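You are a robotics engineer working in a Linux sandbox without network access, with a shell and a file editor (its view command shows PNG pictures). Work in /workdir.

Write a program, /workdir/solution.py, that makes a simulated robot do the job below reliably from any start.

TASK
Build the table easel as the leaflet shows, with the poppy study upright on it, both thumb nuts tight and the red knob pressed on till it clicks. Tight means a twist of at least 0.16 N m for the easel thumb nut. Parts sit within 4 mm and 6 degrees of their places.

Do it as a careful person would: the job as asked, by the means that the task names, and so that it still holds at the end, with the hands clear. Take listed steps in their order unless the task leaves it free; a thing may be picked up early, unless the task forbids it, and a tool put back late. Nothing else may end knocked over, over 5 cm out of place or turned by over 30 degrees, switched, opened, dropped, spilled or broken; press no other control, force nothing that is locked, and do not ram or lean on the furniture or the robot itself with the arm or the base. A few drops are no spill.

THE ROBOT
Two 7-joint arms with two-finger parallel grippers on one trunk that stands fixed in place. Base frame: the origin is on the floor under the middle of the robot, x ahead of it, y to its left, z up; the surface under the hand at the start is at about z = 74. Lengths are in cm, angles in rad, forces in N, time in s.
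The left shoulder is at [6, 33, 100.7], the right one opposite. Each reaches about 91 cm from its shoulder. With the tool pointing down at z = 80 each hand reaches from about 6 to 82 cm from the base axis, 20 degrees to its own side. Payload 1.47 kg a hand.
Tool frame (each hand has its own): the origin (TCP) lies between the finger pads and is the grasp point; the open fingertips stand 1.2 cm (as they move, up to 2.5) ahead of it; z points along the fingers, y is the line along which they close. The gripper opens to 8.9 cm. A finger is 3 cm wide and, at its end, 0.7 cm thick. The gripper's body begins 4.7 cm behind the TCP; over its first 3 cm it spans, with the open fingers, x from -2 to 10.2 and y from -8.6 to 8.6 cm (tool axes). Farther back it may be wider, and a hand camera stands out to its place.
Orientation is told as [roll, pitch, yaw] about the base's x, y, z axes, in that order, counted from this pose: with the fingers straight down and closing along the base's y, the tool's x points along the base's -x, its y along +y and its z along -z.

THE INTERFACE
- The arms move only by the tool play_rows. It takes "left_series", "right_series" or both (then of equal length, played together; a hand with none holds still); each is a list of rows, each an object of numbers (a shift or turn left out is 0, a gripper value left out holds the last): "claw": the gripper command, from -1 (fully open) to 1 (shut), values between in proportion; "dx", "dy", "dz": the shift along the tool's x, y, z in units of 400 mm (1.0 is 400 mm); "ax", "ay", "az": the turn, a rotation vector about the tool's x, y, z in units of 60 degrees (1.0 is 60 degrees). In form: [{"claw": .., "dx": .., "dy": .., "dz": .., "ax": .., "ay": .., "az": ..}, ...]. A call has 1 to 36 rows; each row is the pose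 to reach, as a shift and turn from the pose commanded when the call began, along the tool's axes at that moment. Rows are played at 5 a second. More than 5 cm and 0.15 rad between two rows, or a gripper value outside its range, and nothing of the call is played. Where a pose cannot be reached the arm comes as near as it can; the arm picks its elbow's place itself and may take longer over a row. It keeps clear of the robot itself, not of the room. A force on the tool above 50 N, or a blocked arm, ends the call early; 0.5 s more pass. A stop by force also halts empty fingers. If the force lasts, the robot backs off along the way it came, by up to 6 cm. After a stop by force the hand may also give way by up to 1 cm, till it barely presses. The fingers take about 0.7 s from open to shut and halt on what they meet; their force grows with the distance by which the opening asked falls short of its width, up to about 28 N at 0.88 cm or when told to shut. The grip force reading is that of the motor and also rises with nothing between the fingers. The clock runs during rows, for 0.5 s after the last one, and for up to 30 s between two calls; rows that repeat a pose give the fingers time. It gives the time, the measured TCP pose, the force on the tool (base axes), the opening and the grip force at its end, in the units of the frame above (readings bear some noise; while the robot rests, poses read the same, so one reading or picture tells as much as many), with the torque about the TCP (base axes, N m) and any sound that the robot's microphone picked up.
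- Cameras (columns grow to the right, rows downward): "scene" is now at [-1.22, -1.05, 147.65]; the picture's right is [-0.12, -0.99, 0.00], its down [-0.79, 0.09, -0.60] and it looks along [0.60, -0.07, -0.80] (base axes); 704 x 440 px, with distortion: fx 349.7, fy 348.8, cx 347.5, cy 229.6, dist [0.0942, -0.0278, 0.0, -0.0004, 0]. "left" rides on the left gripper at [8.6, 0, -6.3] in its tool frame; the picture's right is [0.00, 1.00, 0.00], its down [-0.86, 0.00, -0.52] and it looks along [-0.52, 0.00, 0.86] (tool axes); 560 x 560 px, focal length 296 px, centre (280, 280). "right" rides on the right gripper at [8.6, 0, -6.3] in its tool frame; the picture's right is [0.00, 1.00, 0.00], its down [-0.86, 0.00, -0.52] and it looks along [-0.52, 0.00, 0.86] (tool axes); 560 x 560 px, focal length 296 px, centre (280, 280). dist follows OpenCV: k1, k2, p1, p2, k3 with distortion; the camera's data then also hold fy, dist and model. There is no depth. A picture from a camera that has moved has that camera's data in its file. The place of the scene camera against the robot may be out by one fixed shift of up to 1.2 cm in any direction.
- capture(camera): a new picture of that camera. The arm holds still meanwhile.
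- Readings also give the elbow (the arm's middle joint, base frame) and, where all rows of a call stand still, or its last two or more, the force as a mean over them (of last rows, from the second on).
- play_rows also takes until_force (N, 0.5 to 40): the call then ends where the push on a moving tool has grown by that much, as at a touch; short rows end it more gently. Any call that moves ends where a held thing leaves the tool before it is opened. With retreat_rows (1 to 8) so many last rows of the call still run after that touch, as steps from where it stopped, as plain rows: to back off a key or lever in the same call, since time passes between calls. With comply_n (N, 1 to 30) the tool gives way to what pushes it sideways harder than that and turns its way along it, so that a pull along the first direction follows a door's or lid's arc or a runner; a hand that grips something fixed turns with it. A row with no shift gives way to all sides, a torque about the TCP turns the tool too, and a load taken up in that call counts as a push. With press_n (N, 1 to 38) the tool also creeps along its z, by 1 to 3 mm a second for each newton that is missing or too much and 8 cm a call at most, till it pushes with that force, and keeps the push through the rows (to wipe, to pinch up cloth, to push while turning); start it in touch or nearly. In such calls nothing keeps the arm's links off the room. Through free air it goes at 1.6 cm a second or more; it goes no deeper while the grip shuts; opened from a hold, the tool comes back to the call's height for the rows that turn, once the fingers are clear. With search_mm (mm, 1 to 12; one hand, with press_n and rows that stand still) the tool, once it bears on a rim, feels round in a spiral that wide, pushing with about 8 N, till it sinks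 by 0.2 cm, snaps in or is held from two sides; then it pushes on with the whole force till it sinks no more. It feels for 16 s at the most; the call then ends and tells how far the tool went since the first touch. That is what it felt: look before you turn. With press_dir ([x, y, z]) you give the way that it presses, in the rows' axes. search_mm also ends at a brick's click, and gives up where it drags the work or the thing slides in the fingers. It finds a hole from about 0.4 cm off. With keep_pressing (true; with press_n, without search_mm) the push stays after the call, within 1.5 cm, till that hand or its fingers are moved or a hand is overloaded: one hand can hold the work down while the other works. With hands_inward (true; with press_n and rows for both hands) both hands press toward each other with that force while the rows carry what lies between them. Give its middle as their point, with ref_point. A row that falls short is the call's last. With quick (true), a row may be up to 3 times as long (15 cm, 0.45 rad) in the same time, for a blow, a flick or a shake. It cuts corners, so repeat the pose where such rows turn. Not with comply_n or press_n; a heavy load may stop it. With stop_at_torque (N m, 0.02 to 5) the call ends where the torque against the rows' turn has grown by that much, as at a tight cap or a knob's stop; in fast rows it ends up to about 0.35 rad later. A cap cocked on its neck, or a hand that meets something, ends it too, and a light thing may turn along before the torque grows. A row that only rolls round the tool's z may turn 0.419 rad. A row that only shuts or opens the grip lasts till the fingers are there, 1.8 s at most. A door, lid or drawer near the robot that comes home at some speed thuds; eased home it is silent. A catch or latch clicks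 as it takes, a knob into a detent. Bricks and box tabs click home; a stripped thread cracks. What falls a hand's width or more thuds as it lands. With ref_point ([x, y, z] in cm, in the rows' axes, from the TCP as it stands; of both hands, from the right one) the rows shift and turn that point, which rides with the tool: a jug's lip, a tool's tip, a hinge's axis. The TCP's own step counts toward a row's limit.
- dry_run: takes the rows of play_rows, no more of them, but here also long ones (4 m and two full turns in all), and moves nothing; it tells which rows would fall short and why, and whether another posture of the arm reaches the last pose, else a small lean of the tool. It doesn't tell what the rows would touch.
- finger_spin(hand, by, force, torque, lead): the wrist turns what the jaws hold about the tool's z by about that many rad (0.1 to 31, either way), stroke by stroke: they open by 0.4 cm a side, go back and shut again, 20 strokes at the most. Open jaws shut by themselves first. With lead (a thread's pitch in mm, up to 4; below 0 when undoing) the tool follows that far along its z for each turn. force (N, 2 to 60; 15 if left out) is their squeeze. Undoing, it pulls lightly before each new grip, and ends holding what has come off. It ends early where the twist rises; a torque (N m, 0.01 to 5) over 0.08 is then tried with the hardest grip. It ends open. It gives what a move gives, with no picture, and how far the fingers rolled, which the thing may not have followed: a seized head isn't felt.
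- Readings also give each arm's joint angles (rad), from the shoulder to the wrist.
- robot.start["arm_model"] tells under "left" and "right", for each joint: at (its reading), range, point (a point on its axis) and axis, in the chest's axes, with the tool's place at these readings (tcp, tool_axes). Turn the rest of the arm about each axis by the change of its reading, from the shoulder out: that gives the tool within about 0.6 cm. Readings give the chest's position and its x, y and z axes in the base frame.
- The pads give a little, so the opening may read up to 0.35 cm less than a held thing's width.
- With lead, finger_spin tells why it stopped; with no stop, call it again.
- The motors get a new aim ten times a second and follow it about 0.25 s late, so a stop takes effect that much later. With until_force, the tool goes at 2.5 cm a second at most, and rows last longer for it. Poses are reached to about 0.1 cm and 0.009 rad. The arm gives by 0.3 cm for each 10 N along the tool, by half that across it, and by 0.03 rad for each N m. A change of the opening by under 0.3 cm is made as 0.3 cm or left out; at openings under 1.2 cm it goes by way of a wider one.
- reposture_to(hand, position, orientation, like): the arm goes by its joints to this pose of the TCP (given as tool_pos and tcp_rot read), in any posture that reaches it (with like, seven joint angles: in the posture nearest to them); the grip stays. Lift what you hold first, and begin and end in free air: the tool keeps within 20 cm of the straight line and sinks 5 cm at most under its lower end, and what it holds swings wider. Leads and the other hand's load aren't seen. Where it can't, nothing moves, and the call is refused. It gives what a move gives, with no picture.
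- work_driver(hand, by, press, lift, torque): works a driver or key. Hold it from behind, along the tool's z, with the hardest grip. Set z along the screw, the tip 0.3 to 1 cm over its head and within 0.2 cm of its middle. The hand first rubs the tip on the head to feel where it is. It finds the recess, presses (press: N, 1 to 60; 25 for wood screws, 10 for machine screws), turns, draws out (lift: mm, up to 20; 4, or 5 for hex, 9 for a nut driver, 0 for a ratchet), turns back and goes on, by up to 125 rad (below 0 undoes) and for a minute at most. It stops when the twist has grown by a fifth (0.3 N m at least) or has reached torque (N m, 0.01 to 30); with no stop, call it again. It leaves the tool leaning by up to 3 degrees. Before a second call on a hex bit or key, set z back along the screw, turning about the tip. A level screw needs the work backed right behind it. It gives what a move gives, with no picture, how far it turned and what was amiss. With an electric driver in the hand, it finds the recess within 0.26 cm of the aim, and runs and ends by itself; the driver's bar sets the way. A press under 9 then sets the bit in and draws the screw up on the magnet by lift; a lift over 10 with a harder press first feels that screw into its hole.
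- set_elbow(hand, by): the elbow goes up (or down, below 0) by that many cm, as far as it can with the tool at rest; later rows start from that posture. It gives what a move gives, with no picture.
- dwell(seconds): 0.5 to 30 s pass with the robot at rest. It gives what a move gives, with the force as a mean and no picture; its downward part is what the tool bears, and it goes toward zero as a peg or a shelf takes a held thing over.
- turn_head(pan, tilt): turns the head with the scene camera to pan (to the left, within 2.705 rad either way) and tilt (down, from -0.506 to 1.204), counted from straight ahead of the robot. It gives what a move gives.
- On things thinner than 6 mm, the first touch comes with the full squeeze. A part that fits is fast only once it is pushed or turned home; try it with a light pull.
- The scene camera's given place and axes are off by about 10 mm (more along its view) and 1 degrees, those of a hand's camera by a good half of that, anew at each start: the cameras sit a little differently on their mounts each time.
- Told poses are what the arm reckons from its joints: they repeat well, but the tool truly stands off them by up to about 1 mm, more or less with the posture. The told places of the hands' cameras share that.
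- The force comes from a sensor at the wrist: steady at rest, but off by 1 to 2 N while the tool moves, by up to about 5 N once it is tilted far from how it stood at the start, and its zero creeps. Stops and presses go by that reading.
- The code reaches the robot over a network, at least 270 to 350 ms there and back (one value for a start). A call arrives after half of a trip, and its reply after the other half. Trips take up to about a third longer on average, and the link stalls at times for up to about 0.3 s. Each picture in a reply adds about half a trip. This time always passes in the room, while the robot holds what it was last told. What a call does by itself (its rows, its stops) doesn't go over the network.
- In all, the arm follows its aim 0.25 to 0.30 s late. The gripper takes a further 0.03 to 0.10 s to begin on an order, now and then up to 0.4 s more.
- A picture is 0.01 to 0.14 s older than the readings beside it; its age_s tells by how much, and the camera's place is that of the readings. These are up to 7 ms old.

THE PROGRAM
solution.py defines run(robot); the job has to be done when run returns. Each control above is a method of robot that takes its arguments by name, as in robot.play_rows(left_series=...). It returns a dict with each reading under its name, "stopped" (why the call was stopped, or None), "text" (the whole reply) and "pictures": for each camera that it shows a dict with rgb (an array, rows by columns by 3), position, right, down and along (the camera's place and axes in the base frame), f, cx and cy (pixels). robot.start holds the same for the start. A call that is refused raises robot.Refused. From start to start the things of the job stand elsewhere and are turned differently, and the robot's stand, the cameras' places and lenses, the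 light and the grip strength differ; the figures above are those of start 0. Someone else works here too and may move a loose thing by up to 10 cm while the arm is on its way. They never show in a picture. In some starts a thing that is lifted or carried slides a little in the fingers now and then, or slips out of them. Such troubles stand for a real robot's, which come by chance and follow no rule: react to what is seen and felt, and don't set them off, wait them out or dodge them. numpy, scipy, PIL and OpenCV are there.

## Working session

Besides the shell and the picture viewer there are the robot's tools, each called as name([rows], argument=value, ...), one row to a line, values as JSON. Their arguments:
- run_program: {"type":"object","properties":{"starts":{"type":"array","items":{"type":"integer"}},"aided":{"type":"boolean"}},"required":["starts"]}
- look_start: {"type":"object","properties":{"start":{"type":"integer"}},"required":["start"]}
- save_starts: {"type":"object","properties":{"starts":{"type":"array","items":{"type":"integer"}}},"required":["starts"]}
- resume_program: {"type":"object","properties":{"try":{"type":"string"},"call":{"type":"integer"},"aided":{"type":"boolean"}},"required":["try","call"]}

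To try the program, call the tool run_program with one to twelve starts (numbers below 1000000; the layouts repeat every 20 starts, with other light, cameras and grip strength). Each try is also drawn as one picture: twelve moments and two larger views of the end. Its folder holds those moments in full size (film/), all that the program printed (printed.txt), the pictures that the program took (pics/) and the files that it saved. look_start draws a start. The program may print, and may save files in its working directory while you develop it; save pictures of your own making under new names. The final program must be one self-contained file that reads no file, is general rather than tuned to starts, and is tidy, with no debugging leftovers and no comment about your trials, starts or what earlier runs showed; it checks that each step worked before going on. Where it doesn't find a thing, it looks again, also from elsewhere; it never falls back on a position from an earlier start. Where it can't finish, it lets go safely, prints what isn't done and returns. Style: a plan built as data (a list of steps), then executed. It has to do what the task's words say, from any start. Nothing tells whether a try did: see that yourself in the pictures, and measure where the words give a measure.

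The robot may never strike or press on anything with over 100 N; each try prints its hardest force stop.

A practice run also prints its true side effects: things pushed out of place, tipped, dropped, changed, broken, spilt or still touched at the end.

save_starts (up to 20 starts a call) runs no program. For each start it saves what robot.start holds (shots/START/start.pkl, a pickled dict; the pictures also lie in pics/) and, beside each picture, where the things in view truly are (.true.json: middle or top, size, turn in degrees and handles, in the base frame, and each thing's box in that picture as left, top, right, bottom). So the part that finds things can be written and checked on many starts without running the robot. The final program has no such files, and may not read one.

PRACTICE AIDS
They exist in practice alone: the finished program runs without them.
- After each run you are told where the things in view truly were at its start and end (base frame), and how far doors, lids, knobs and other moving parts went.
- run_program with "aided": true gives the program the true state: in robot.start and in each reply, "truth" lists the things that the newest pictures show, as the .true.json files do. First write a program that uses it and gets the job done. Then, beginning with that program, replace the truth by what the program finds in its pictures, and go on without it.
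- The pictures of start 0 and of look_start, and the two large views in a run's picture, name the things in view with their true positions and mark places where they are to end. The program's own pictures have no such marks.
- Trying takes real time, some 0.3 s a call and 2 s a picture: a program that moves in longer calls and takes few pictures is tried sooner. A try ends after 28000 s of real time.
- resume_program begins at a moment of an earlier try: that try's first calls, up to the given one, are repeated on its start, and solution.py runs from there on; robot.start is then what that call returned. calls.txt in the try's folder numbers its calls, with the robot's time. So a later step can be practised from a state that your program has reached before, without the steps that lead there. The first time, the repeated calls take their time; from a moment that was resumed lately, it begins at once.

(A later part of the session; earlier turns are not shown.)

```bash
cd /workdir; awk '$1>=204 && $1<=241' runs/020_start61/dbg.txt | grep -v measured | cut -c1-200 | sed 's/  */ /g'; cat rp.py; ls runs/020_start61/film | head -20; head -c 600 runs/020_start61/calls.txt; cat devrun.py
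```

```text
 204 377.0 in hand [-0.044 -0.068 -0.02 -0.001 -0.003 -0.002]
 204 377.0 seating right 0.970 [0 -6.400 0]
 205 380.5 right reposture_to None force [-0.7 0. 0.5] opening 0.760
 206 380.5 refused reposture_to it found no way there; nothing moved
 207 384.5 TROUBLE the pin slipped out of the fingers
 208 386.1 right play_rows None force [-0.7 0.1 1.1] opening 0.000
 209 387.8 right play_rows None force [-1. -0.1 1. ] opening 8.880
 213 387.8 pin [48.255 35.049 74. ] [-0. -0. 1.] True 0.582 0.583 0.500 10
 213 387.8 pin [47.996 34.661 74. ] [0. 0. 1.] True 0.582 0.500 0.500 11
 213 387.8 pin [48.331 34.99 74. ] [-0. -0. 1.] True 0.582 0.500 0.500 7
 213 387.8 pin [48.323 34.801 74. ] [0. 0. 1.] True 0.582 0.333 0.500 4
 214 393.1 right reposture_to None force [-0.2 0. 0.3] opening 8.880
 216 396.8 right reposture_to None force [-0.9 0. -0.1] opening 8.880
 218 402.4 right reposture_to None force [-0.7 0.8 0.2] opening 8.880
 219 402.4 pin [48.255 35.049 74. ] [-0. -0. 1.] True 0.582 0.583 0.500 10
 219 402.4 pin [47.996 34.661 74. ] [0. 0. 1.] True 0.582 0.500 0.500 11
 219 402.4 pin [48.331 34.99 74. ] [-0. -0. 1.] True 0.582 0.500 0.500 7
 219 402.4 pin [48.323 34.801 74. ] [0. 0. 1.] True 0.582 0.333 0.500 4
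 219 402.4 pin [48.207 34.777 74.543] [ 0.969 -0.219 0.114] False 0.543 0.417 0.500 8
 219 402.4 pin [48.247 34.942 74.692] [ 0.998 -0.07 -0.008] False 0.543 0.500 0.500 7
 219 402.4 pin [47.711 34.427 74.813] [ 0.929 0.217 -0.3 ] False 0.529 0.333 0.500 9
 219 402.4 pin [47.675 34.528 75.143] [ 0.879 0.332 -0.342] False 0.529 0.608 0.500 9
 219 402.4 pin [ 54.269 -23.813 74.5 ] [-0.802 -0.051 -0.596] False 0.504 0.922 0.500 95
 219 402.4 pin [ 54.245 -23.843 74.471] [-0.709 -0.038 -0.704] False 0.504 0.942 0.500 94
 219 402.4 pin [46.967 34.124 76.111] [-0.098 0.646 -0.757] False 0.504 0.750 0.500 11
 219 402.4 pin [48.27 33.342 75.178] [ 0.238 0.296 -0.925] False 0.504 0.250 0.500 7
 219 402.4 pin [48.175 33.476 75.386] [ 0.377 0.037 -0.926] False 0.504 0.500 0.500 11
 219 402.4 pin [48.142 35.533 75.321] [-0.436 -0.32 -0.841] False 0.502 0.750 0.500 12
 219 402.4 pin [47.664 35.328 75.17 ] [-0.386 0.064 -0.92 ] False 0.502 0.583 0.500 12
 219 402.4 pin [50.205 15.21 88.491] [-0.943 0.327 0.058] False 0.500 0.462 0.500 13
 219 402.4 pin [51.339 7.194 93.463] [-0.792 -0.61 0.04 ] False 0.499 0.154 0.500 13
 219 402.4 pin [50.413 10.341 90.593] [-0.739 0.546 -0.395] False 0.499 0.829 0.500 10
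 219 402.4 pin [49.929 12.203 89.523] [-0.802 0.486 -0.347] False 0.497 0.667 0.500 9
 219 402.4 pin [47.749 35.681 74.843] [0.957 0.209 0.199] False 0.494 0.583 0.500 9
 219 402.4 pin [47.541 35.688 74.839] [ 0.91 -0.146 0.388] False 0.494 0.167 0.500 8
 219 402.4 pin [48.605 30.889 75.391] [-0.626 -0.519 -0.582] False 0.492 0.500 0.500 6
 219 402.4 pin [50.701 9.81 92.268] [ 0.69 -0.438 0.576] False 0.492 0.667 0.500 12
 219 402.4 pin [50.99 9.737 92.047] [0.727 0.017 0.686] False 0.492 0.616 0.500 14
 219 402.4 pin [49.38 25.531 79.875] [ 0.822 -0.534 -0.197] False 0.491 0.417 0.500 8
 219 402.4 pin [ 54.231 -23.867 74.499] [ 0.941 0.065 -0.332] False 0.490 0.976 0.500 89
 219 402.4 pin [ 54.214 -23.89 74.485] [ 0.924 0.053 -0.38 ] False 0.490 0.942 0.500 86
 219 402.4 pin [51.42 5.766 93.802] [ 0.754 -0.571 -0.324] False 0.490 0.500 0.500 9
 219 402.4 pin [51.034 4.506 94.801] [ 0.274 -0.598 0.753] False 0.488 0.167 0.500 3
 219 402.4 pin [51.487 4.445 94.57 ] [ 0.345 -0.411 0.844] False 0.488 0.257 0.500 17
 219 402.4 pin [51.869 0.143 98.217] [-0.792 -0.605 -0.073] False 0.487 0.333 0.500 6
 219 402.4 pin [51.353 0.321 98.64 ] [-0.997 0.082 -0.005] False 0.487 0.512 0.500 12
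 219 402.4 pin [50.145 13.377 88.797] [-0.47 -0.508 -0.722] False 0.484 0.583 0.500 10
 219 402.4 pin [49.511 18.614 84.907] [-0.705 -0.573 -0.418] False 0.483 0.397 0.500 10
 219 402.4 found again: pin [ 54.231 -23.867 74.499] [ 0.941 0.065 -0.332] False
 219 402.4 relay pin
 219 402.4 grasp pin right 3 6.070 [ 56.057 -21.557 77.017]
 220 407.0 right reposture_to None force [-0.6 0.3 0. ] opening 8.880
 221 407.0 off by [0.104 0.010]
 222 409.4 right play_rows None force [-0.8 0.2 0. ] opening 1.580
 223 413.7 right play_rows None force [-0.8 0.4 0. ] opening 1.580
 224 413.7 still there 95 0.553 #84
 225 416.3 right play_rows None force [-0.7 0.2 0.1] opening 1.580
 226 417.7 right play_rows None force [-0.8 0.2 0. ] opening 0.790
 227 419.6 right play_rows None force [-0.9 0.2 -0.4] opening 0.790
 228 419.6 in hand [-0.027 -0.052 0.336 0. 0.058 -0.011]
 229 423.1 left reposture_to None force [ 0. -0.2 0.1] opening 8.880
 230 424.8 right reposture_to None force [-0.8 0.1 -0.3] opening 0.790
 231 428.0 right reposture_to None force [-0.3 1.1 0. ] opening 0.790
 232 428.0 in hand [-0.002 -0.052 -0.001 0. -0.002 -0.012]
 233 429.8 right play_rows None force [-0.9 1.2 -0.7] opening 0.790
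 234 432.9 right play_rows None force [-0.3 0.9 0.1] opening 0.790
 235 435.8 right play_rows stopped in row 10 (right hand): the force on the tool changed by as much as was asked; the commanded pose now lies on the row's line, as far along as the tool got force 
 236 437.2 right play_rows None force [-0.2 0.9 0.1] opening 1.580
 237 438.8 right play_rows None force [-0.7 0.9 -0.1] opening 1.580
 237 438.8 grasp pin right 1 3.120 [ 29.614 -31.991 77.624]
 238 440.7 right play_rows None force [-0.7 0.8 -0.2] opening 8.880
 239 442.1 right reposture_to None force [-0.5 1.1 0.1] opening 8.880
 240 445.6 right reposture_to None force [-0.6 2. -0.4] opening 8.880
"""replay helpers: rebuilds views from a run's log"""
from dev import *
VERB=[1]
def LOG(*a):
    if VERB[0]: print(*[np.round(x,3).tolist() if isinstance(x,(float,np.ndarray,np.floating)) else x for x in a])
def SHOW(*a): return ''
exec(compile(source(),'all.py','exec')); open('all.py','w').write(source())
class Replay:
    class Refused(Exception): pass
    def __init__(s,d):
        s.d=d if d.startswith('runs') else 'runs/'+d; s.o=log(s.d); s.start=s.o[0][3]; s.L={e[0]:e for e in s.o}
        if 'left' not in s.start.get('pictures',{}): s.start['pictures']={k:dict(position=[0,0,0],right=X,down=Y,along=Z) for k in('left','right')}
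        s.b=Builder(s)
        for a in s.b.arms:
            if gap(a.mount.T,CAMERA)[0]>5: a.mount.T=a.mount.nominal=a.mount.home=CAMERA
    def state(s,name):
        st=pickle.load(open(f'{s.d}/state_{name}.pkl','rb')); b=s.b; sc=b.scene
        for t,(c,g,o,seat) in zip(sc.things,st['things']):
            t.carrier=sc.base if c=='base' else None; t.offset=o; t.seat=seat
            if g is not None: t.guess=Guess(g[1]); t.guess.T=g[0]
        sc.top,sc.bare,sc.near_edge,b.site=st['top'],st['bare'],st['edge'],st['site']
        b.built={k:sc.things[i] for k,i in st['built'].items()}
        for a,T in zip(b.arms,st['mounts']): a.mount.T=T if abs(T[:3,3]).max()>5 else a.mount.nominal@T
        s.at(st['call']); return b
    def at(s,n):
        e=[e for e in s.o if e[0]<=n and isinstance(e[3],dict) and 'left_tool_pos' in e[3]][-1]
        for a in s.b.arms: a.read(e[3]); a.aim=a.tool
    def capture(s,camera): return {'pictures':{camera:picture(s.d,s.L[s.n])}}
    def view(s,n):
        s.at(n); s.n=n; arm=s.b.arms[s.L[n][2]['camera']=='right']; v=arm.capture(s.b.other(arm)); v.call=n; v.side=arm.side; return v
    def captures(s,a=0,b=1e9): return [e[0] for e in s.o if e[1]=='capture' and a<=e[0]<=b]
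00_0s.png
01_55s.png
02_95s.png
03_158s.png
04_223s.png
05_310s.png
06_433s.png
07_603s.png
08_791s.png
09_986s.png
10_1156s.png
11_1324s.png
1 2.3 s reposture_to
2 2.7 s capture
3 10.4 s reposture_to
4 10.8 s capture
5 14.1 s reposture_to
6 14.4 s capture
7 21.5 s reposture_to
8 21.9 s capture
9 28.5 s reposture_to
10 28.9 s capture
11 32.5 s reposture_to
12 33.0 s capture
13 35.6 s reposture_to
14 35.9 s capture
15 38.5 s reposture_to
16 40.4 s reposture_to
17 40.8 s capture
18 54.9 s reposture_to
19 55.3 s capture
20 57.2 s play_rows
21 60.3 s play_rows
22 60.8 s capture
23 62.9 s play_rows
24 64.7 s play_rows
25 65.0 s capture
26 67.4 s reposture_to
27 68.8 s reposture_to
28 69.2 s capture
29 70.6 s play_rows
30 73.6 s play_rows# development harness, appended to the sources by mk.py
import pickle, time, traceback, os
_F = open("dbg.txt", "w"); _ROBOT = [None]; _N = [0]
def _fmt(x):
    if isinstance(x, np.ndarray): return np.array2string(x, precision=3, suppress_small=True, max_line_width=300).replace("\n", "")
    if isinstance(x, (float, np.floating)): return f"{x:.3f}"
    if isinstance(x, (tuple, list)): return "[" + " ".join(map(_fmt, x)) + "]"
    return str(x)
def LOG(*a):
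    r = _ROBOT[0]; _F.write(f"{r.n:4d} {r.t:6.1f} " + " ".join(map(_fmt, a)) + "\n"); _F.flush()
def SHOW(views, sightings):
    _N[0] += 1
    out = []
    for v in views:
        out.append((v.call, [(s.linearise([])[0].astype('f4'), s.miss.astype('f4'), s.trust.astype('f4')) for s in sightings if s.view is v and len(s)]))
    with open("show.pkl", "ab") as f: pickle.dump((_N[0], out), f)
    return f"#{_N[0]}"
_capture = Arm.capture
def _cap(self, other):
    if _ROBOT[0].t > 2700: raise Impasse("dev time limit")
    v = _capture(self, other); v.call = _ROBOT[0].n; return v
Arm.capture = _cap
def save_state(b, name):
    sc = b.scene; ref = lambda c: None if c is None else ('base' if c is sc.base else c.side)
    st = dict(things=[(ref(t.carrier), None if t.guess is None else (t.guess.T, t.guess.nominal), t.offset, t.seat) for t in sc.things],
              top=sc.top, bare=sc.bare, edge=sc.near_edge, site=b.site, built={k: sc.things.index(t) for k, t in b.built.items()},
              mounts=[a.mount.T for a in b.arms], model={**{k: _START[k] for k in ("arm_model", "chest position", "chest axes")}},
              pos=[_ROBOT[0].last[s + "_tool_pos"] for s in ("left", "right")], call=_ROBOT[0].n)
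    pickle.dump(st, open(f"state_{name.replace(' ', '_')}.pkl", "wb")); LOG("STATE", name)
def load_state(b, st):
    sc = b.scene
    for t, (c, g, o, seat) in zip(sc.things, st["things"]):
        t.carrier = sc.base if c == 'base' else None; t.offset = o; t.seat = seat
        if g is not None: t.guess = Guess(g[1]); t.guess.T = g[0]
    sc.top, sc.bare, sc.near_edge, b.site = st["top"], st["bare"], st["edge"], st["site"]
    b.built = {k: sc.things[i] for k, i in st["built"].items()}
    for a, T in zip(b.arms, st["mounts"]): a.mount.T = T if abs(T[:3, 3]).max() > 5 else CAMERA @ T
def run(robot):
    global _START
    robot = _ROBOT[0] = Logged(robot); st = None
    if RESUME:
        st = pickle.load(open(RESUME, "rb")); robot.start = {**st["model"], **robot.start}; robot.n = st["call"]
        robot.start["pictures"] = {s: dict(position=[0, 0, 0], right=X, down=Y, along=Z) for s in ("left", "right")}
    _START = robot.start
    b = Builder(robot); done = None
    try:
        if st: load_state(b, st)
        else: b.take_stock(); save_state(b, "stock")
        for step in PLAN:
            if step.name in b.built: continue
            LOG("==== STEP", step.name)
            b.do(step); done = step.name; save_state(b, step.name)
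            if step.name == UNTIL: break
    except (Trouble, Impasse) as e:
        LOG("GAVE UP", traceback.format_exc()); print("trouble:", e)
    except Exception as e:
        LOG("CRASH", traceback.format_exc()); print("crash:", repr(e))
    if not UNTIL:
        try: b.stand_down()
        except Exception as e: LOG("CRASH", traceback.format_exc()); print("crash:", repr(e))
    print("done up to", done, "t", robot.t, "wall", round(time.time() - robot.t0))
```

View /workdir/runs/020_start61/film.png

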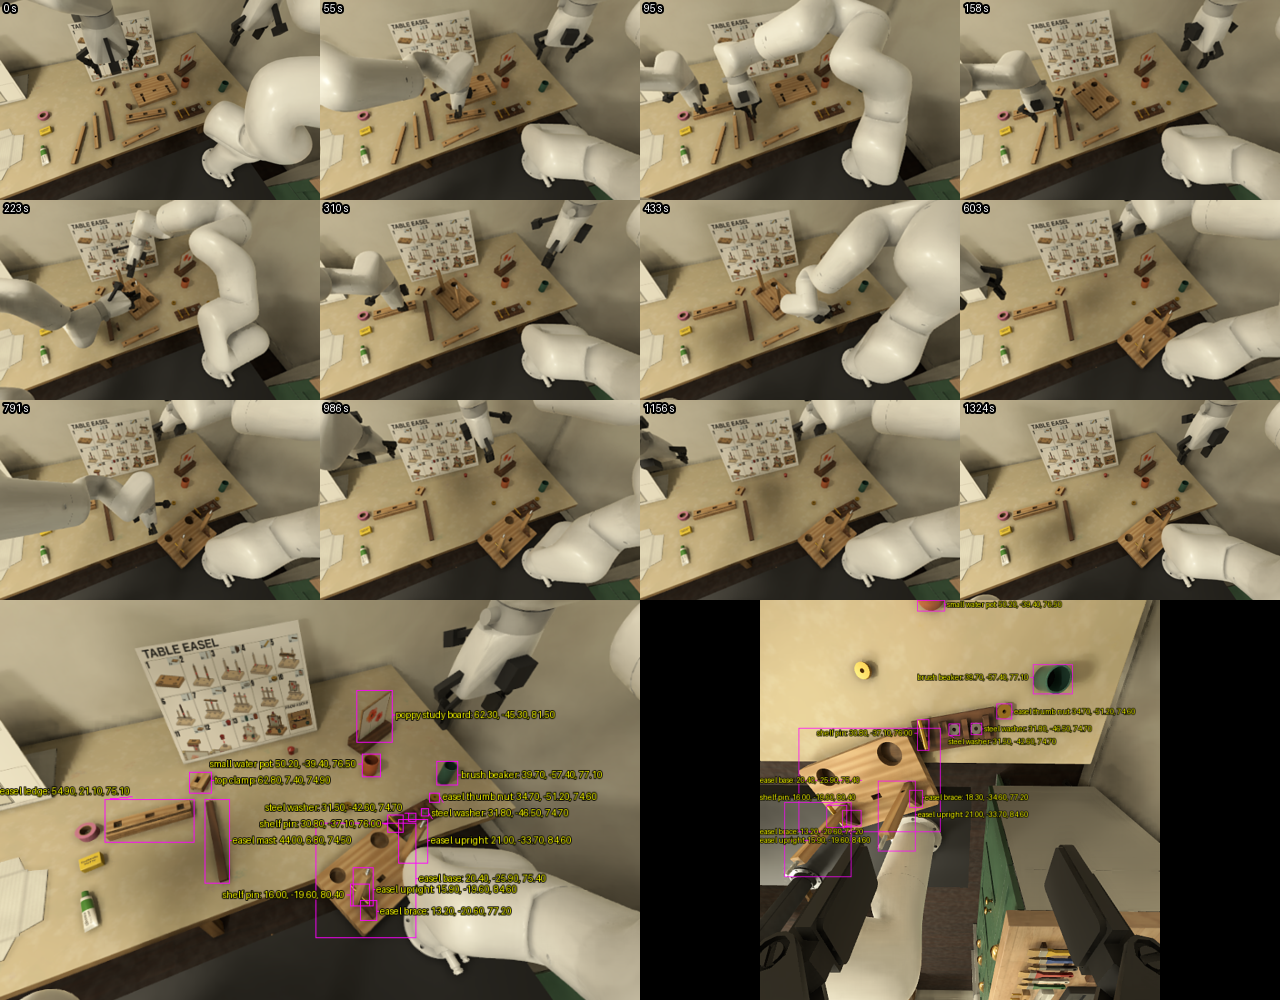

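```bash
cd /workdir; cat > w1.py <<'E'
from rp import *
def swings(run,state,calls):
    R=Replay(run); b=R.state(state); sc=b.scene
    for n in calls:
        e=R.L[n]
        if e[1]!='reposture_to' or not isinstance(e[3],dict): print(n,e[1],str(e[3])[:80]); continue
        R.at(n-1); arm=b.arms[e[2]['hand']=='right']; q0=arm.joints.copy(); t0=arm.reply['time_s']; like=np.array(e[2]['like']); R.at(n); q1=arm.joints
        qs=np.linspace(q0,q1,25); B=sc.boxes([])
        print(n,arm.side,'from',q0.round(2),'like',like.round(2),'diff',(q1-like).round(2),'dt',round(e[3]['time_s']-t0,1),'model',round(1.1+seconds(q0,like),1))
        print('    tool',arm.linkage.forward(qs)[0][::6,:3,3].round(0).tolist())
        print('    hand',arm.hand().gaps(arm.linkage.forward(qs)[0],B,15).round(0)); print('    link',arm.linkage.gaps(qs,B,15).round(0))
        print('    ',e[3]['text'][:0].replace('\n',' | '))
if __name__=='__main__':
    swings('020_start61','left_brace',range(229,241)); swings('020_start53','left_washer',range(453,458))
E
python3 w1.py
```

```text
229 left from [ 1.07  0.21 -0.2   2.35  0.9   0.23  1.98] like [-0.25 -0.67 -0.1   2.3  -0.06  1.51  1.24] diff [-0.01 -0.    0.01  0.    0.01 -0.   -0.01] dt 3.5 model 2.9
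    tool [[41.0, -5.0, 84.0], [46.0, 3.0, 92.0], [48.0, 16.0, 98.0], [43.0, 31.0, 104.0], [32.0, 44.0, 108.0]]
    hand [ 3.  4.  4.  5.  6.  7.  8.  9. 11. 13. 15. 15. 15. 15. 15. 15. 15. 15. 15. 15. 15. 15. 15. 15. 15.]
    link [13. 14. 15. 15. 15. 15. 15. 15. 15. 15. 15. 15. 15. 15. 15. 15. 15. 15. 15. 15. 15. 15. 15. 15. 15.]
     
230 right from [ 0.23  0.29 -0.04  2.05  0.14  0.8   2.29] like [ 0.31  0.04 -0.04  1.97 -0.04  1.17  1.86] diff [-0.05 -0.01  0.05  0.01 -0.   -0.01  0.  ] dt 1.7 model 1.7
    tool [[56.0, -22.0, 85.0], [55.0, -21.0, 88.0], [54.0, -21.0, 91.0], [53.0, -21.0, 94.0], [52.0, -21.0, 97.0]]
    hand [6. 6. 7. 7. 8. 8. 8. 8. 8. 8. 8. 8. 8. 8. 8. 8. 8. 8. 8. 8. 9. 9. 9. 9. 9.]
    link [11. 12. 12. 12. 12. 12. 12. 13. 13. 14. 14. 15. 15. 15. 15. 15. 15. 15. 15. 15. 15. 15. 15. 15. 15.]
     
231 right from [ 0.26  0.03  0.01  1.98 -0.04  1.16  1.86] like [ 0.63 -0.21  0.02  2.7  -0.6   1.29  1.02] diff [-0.04 -0.    0.04 -0.    0.01 -0.01 -0.01] dt 3.2 model 2.2
    tool [[52.0, -21.0, 97.0], [46.0, -22.0, 93.0], [39.0, -24.0, 90.0], [34.0, -27.0, 88.0], [30.0, -30.0, 86.0]]
    hand [ 9.  9. 10. 10.  9.  7.  5.  5.  4.  4.  4.  4.  4.  4.  5.  5.  6.  6.  6.  6.  6.  7.  7.  7.  7.]
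    link [15. 15. 15. 15. 15. 15. 15. 15. 15. 14. 13. 12. 11. 10.  9.  9.  9.  9.  9.  9.  9.  9.  9.  9.  9.]
     
232 capture {'stopped': None, 'text': 'taken', 'taken': '', 'pictures': {'right': {'position
233 play_rows {'stopped': None, 'text': "time_s: 429.8\nleft_tool_pos: [32.0, 44.02, 107.98]\n
234 play_rows {'stopped': None, 'text': "time_s: 432.9\nleft_tool_pos: [32.0, 44.02, 107.98]\n
235 play_rows {'stopped': "stopped in row 10 (right hand): the force on the tool changed by as
236 play_rows {'stopped': None, 'text': "time_s: 437.2\nleft_tool_pos: [32.0, 44.02, 107.98]\n
237 play_rows {'stopped': None, 'text': "time_s: 438.8\nleft_tool_pos: [32.0, 44.03, 107.97]\n
238 play_rows {'stopped': None, 'text': "time_s: 440.7\nleft_tool_pos: [32.0, 44.02, 107.98]\n
239 right from [ 0.61  0.    0.12  2.61 -0.57  1.2   1.14] like [ 0.44 -0.1   0.16  2.5  -0.57  1.34  1.11] diff [ 0.1   0.   -0.1  -0.   -0.    0.01  0.01] dt 1.4 model 1.3
    tool [[30.0, -26.0, 82.0], [31.0, -27.0, 83.0], [32.0, -27.0, 85.0], [33.0, -28.0, 87.0], [34.0, -28.0, 88.0]]
    hand [4. 4. 4. 4. 4. 4. 5. 5. 5. 5. 5. 5. 5. 5. 5. 5. 5. 5. 5. 5. 5. 5. 5. 5. 5.]
    link [5. 5. 5. 5. 5. 5. 4. 4. 4. 4. 5. 5. 5. 5. 5. 6. 6. 6. 6. 6. 7. 7. 7. 7. 7.]
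     
240 right from [ 0.54 -0.1   0.06  2.5  -0.58  1.35  1.12] like [-0.9  -0.44  0.68  2.7  -2.59 -0.66 -0.69] diff [ 0.02  0.   -0.01 -0.   -0.01  0.01  0.02] dt 3.5 model 3.8
    tool [[34.0, -28.0, 88.0], [48.0, -29.0, 91.0], [52.0, -26.0, 94.0], [45.0, -26.0, 90.0], [30.0, -32.0, 86.0]]
    hand [5. 5. 5. 5. 5. 5. 5. 6. 6. 7. 7. 5. 4. 3. 3. 3. 4. 6. 9. 8. 8. 8. 8. 8. 8.]
    link [ 7.  8.  8.  8.  9.  9.  9. 10. 10. 11. 12. 12. 13. 14. 14. 15. 15. 15. 15. 15. 15. 15. 15. 15. 15.]
     
453 left from [ 0.76  0.19  0.01  1.71 -0.01  1.24  0.98] like [ 0.76  0.18  0.01  1.58 -0.01  1.38  0.98] diff [-0.  0.  0. -0. -0.  0.  0.] dt 1.8 model 1.3
    tool [[44.0, -4.0, 100.0], [44.0, -4.0, 101.0], [44.0, -4.0, 103.0], [44.0, -4.0, 104.0], [44.0, -4.0, 105.0]]
    hand [4. 4. 4. 4. 4. 4. 4. 4. 4. 4. 4. 4. 4. 4. 4. 4. 4. 4. 5. 5. 5. 5. 5. 5. 5.]
    link [15. 15. 15. 15. 15. 15. 15. 15. 15. 15. 15. 15. 15. 15. 15. 15. 15. 15. 15. 15. 15. 15. 15. 15. 15.]
     
454 left from [ 0.75  0.18  0.02  1.57 -0.01  1.38  0.98] like [-0.25 -0.67 -0.1   2.3  -0.06  1.51  1.25] diff [-0.01  0.    0.01 -0.    0.01 -0.   -0.01] dt 3.0 model 2.4
    tool [[44.0, -4.0, 105.0], [48.0, 11.0, 108.0], [46.0, 25.0, 109.0], [40.0, 37.0, 109.0], [32.0, 44.0, 108.0]]
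    hand [ 5.  5.  6.  6.  7.  8. 10. 12. 14. 15. 15. 15. 15. 15. 15. 15. 15. 15. 15. 15. 15. 15. 15. 15. 15.]
    link [15. 15. 15. 15. 15. 15. 15. 15. 15. 15. 15. 15. 15. 15. 15. 15. 15. 15. 15. 15. 15. 15. 15. 15. 15.]
     
455 right from [ 0.04  0.18  0.01  2.19 -0.    0.77 -1.52] like [ 0.39 -0.12  0.01  2.11 -0.    0.96 -1.66] diff [ 0. -0. -0. -0.  0. -0.  0.] dt 1.5 model 1.6
    tool [[53.0, -30.0, 85.0], [54.0, -26.0, 89.0], [53.0, -22.0, 93.0], [52.0, -18.0, 97.0], [50.0, -14.0, 101.0]]
    hand [3. 3. 3. 3. 3. 3. 4. 4. 5. 6. 5. 6. 5. 4. 4. 3. 3. 4. 4. 5. 5. 6. 6. 6. 5.]
    link [15. 15. 15. 15. 15. 15. 14. 13. 13. 14. 14. 15. 15. 15. 15. 15. 15. 15. 15. 15. 15. 15. 15. 15. 15.]
     
456 right from [ 0.39 -0.12  0.01  2.11  0.    0.96 -1.65] like [ 0.45  0.42  0.    1.39  0.    1.34 -2.12] diff [-0.05  0.    0.06 -0.   -0.02  0.    0.02] dt 2.7 model 2.1
    tool [[50.0, -14.0, 101.0], [53.0, -12.0, 102.0], [55.0, -10.0, 102.0], [57.0, -8.0, 101.0], [59.0, -7.0, 100.0]]
    hand [5. 5. 4. 4. 4. 4. 4. 3. 3. 3. 3. 3. 3. 3. 3. 3. 3. 3. 4. 4. 4. 4. 4. 3. 3.]
    link [15. 15. 15. 15. 15. 15. 15. 15. 15. 15. 15. 15. 15. 15. 15. 15. 15. 15. 15. 15. 15. 15. 15. 15. 15.]
     
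457 left from [-0.26 -0.67 -0.09  2.3  -0.06  1.51  1.24] like [-0.05  0.76  0.27  2.16 -0.93 -1.24  0.98] diff [-0.91  0.91  1.17  0.27  0.86  0.8  -1.72] dt 5.4 model 4.8
    tool [[32.0, 44.0, 108.0], [44.0, 40.0, 89.0], [45.0, 24.0, 72.0], [46.0, 4.0, 75.0], [56.0, 3.0, 94.0]]
    hand [15. 15. 15. 15. 15. 15. 15. 14. 12. 12.  8.  6.  6.  6.  7.  6.  3.  1. -0.  0.  1.  1.  1.  2.  5.]
    link [15. 15. 15. 15. 15. 15. 15. 15. 15. 15. 15. 15. 15. 13. 12. 13. 14. 14. 15. 15. 15. 15. 15. 15. 14.]
     
```

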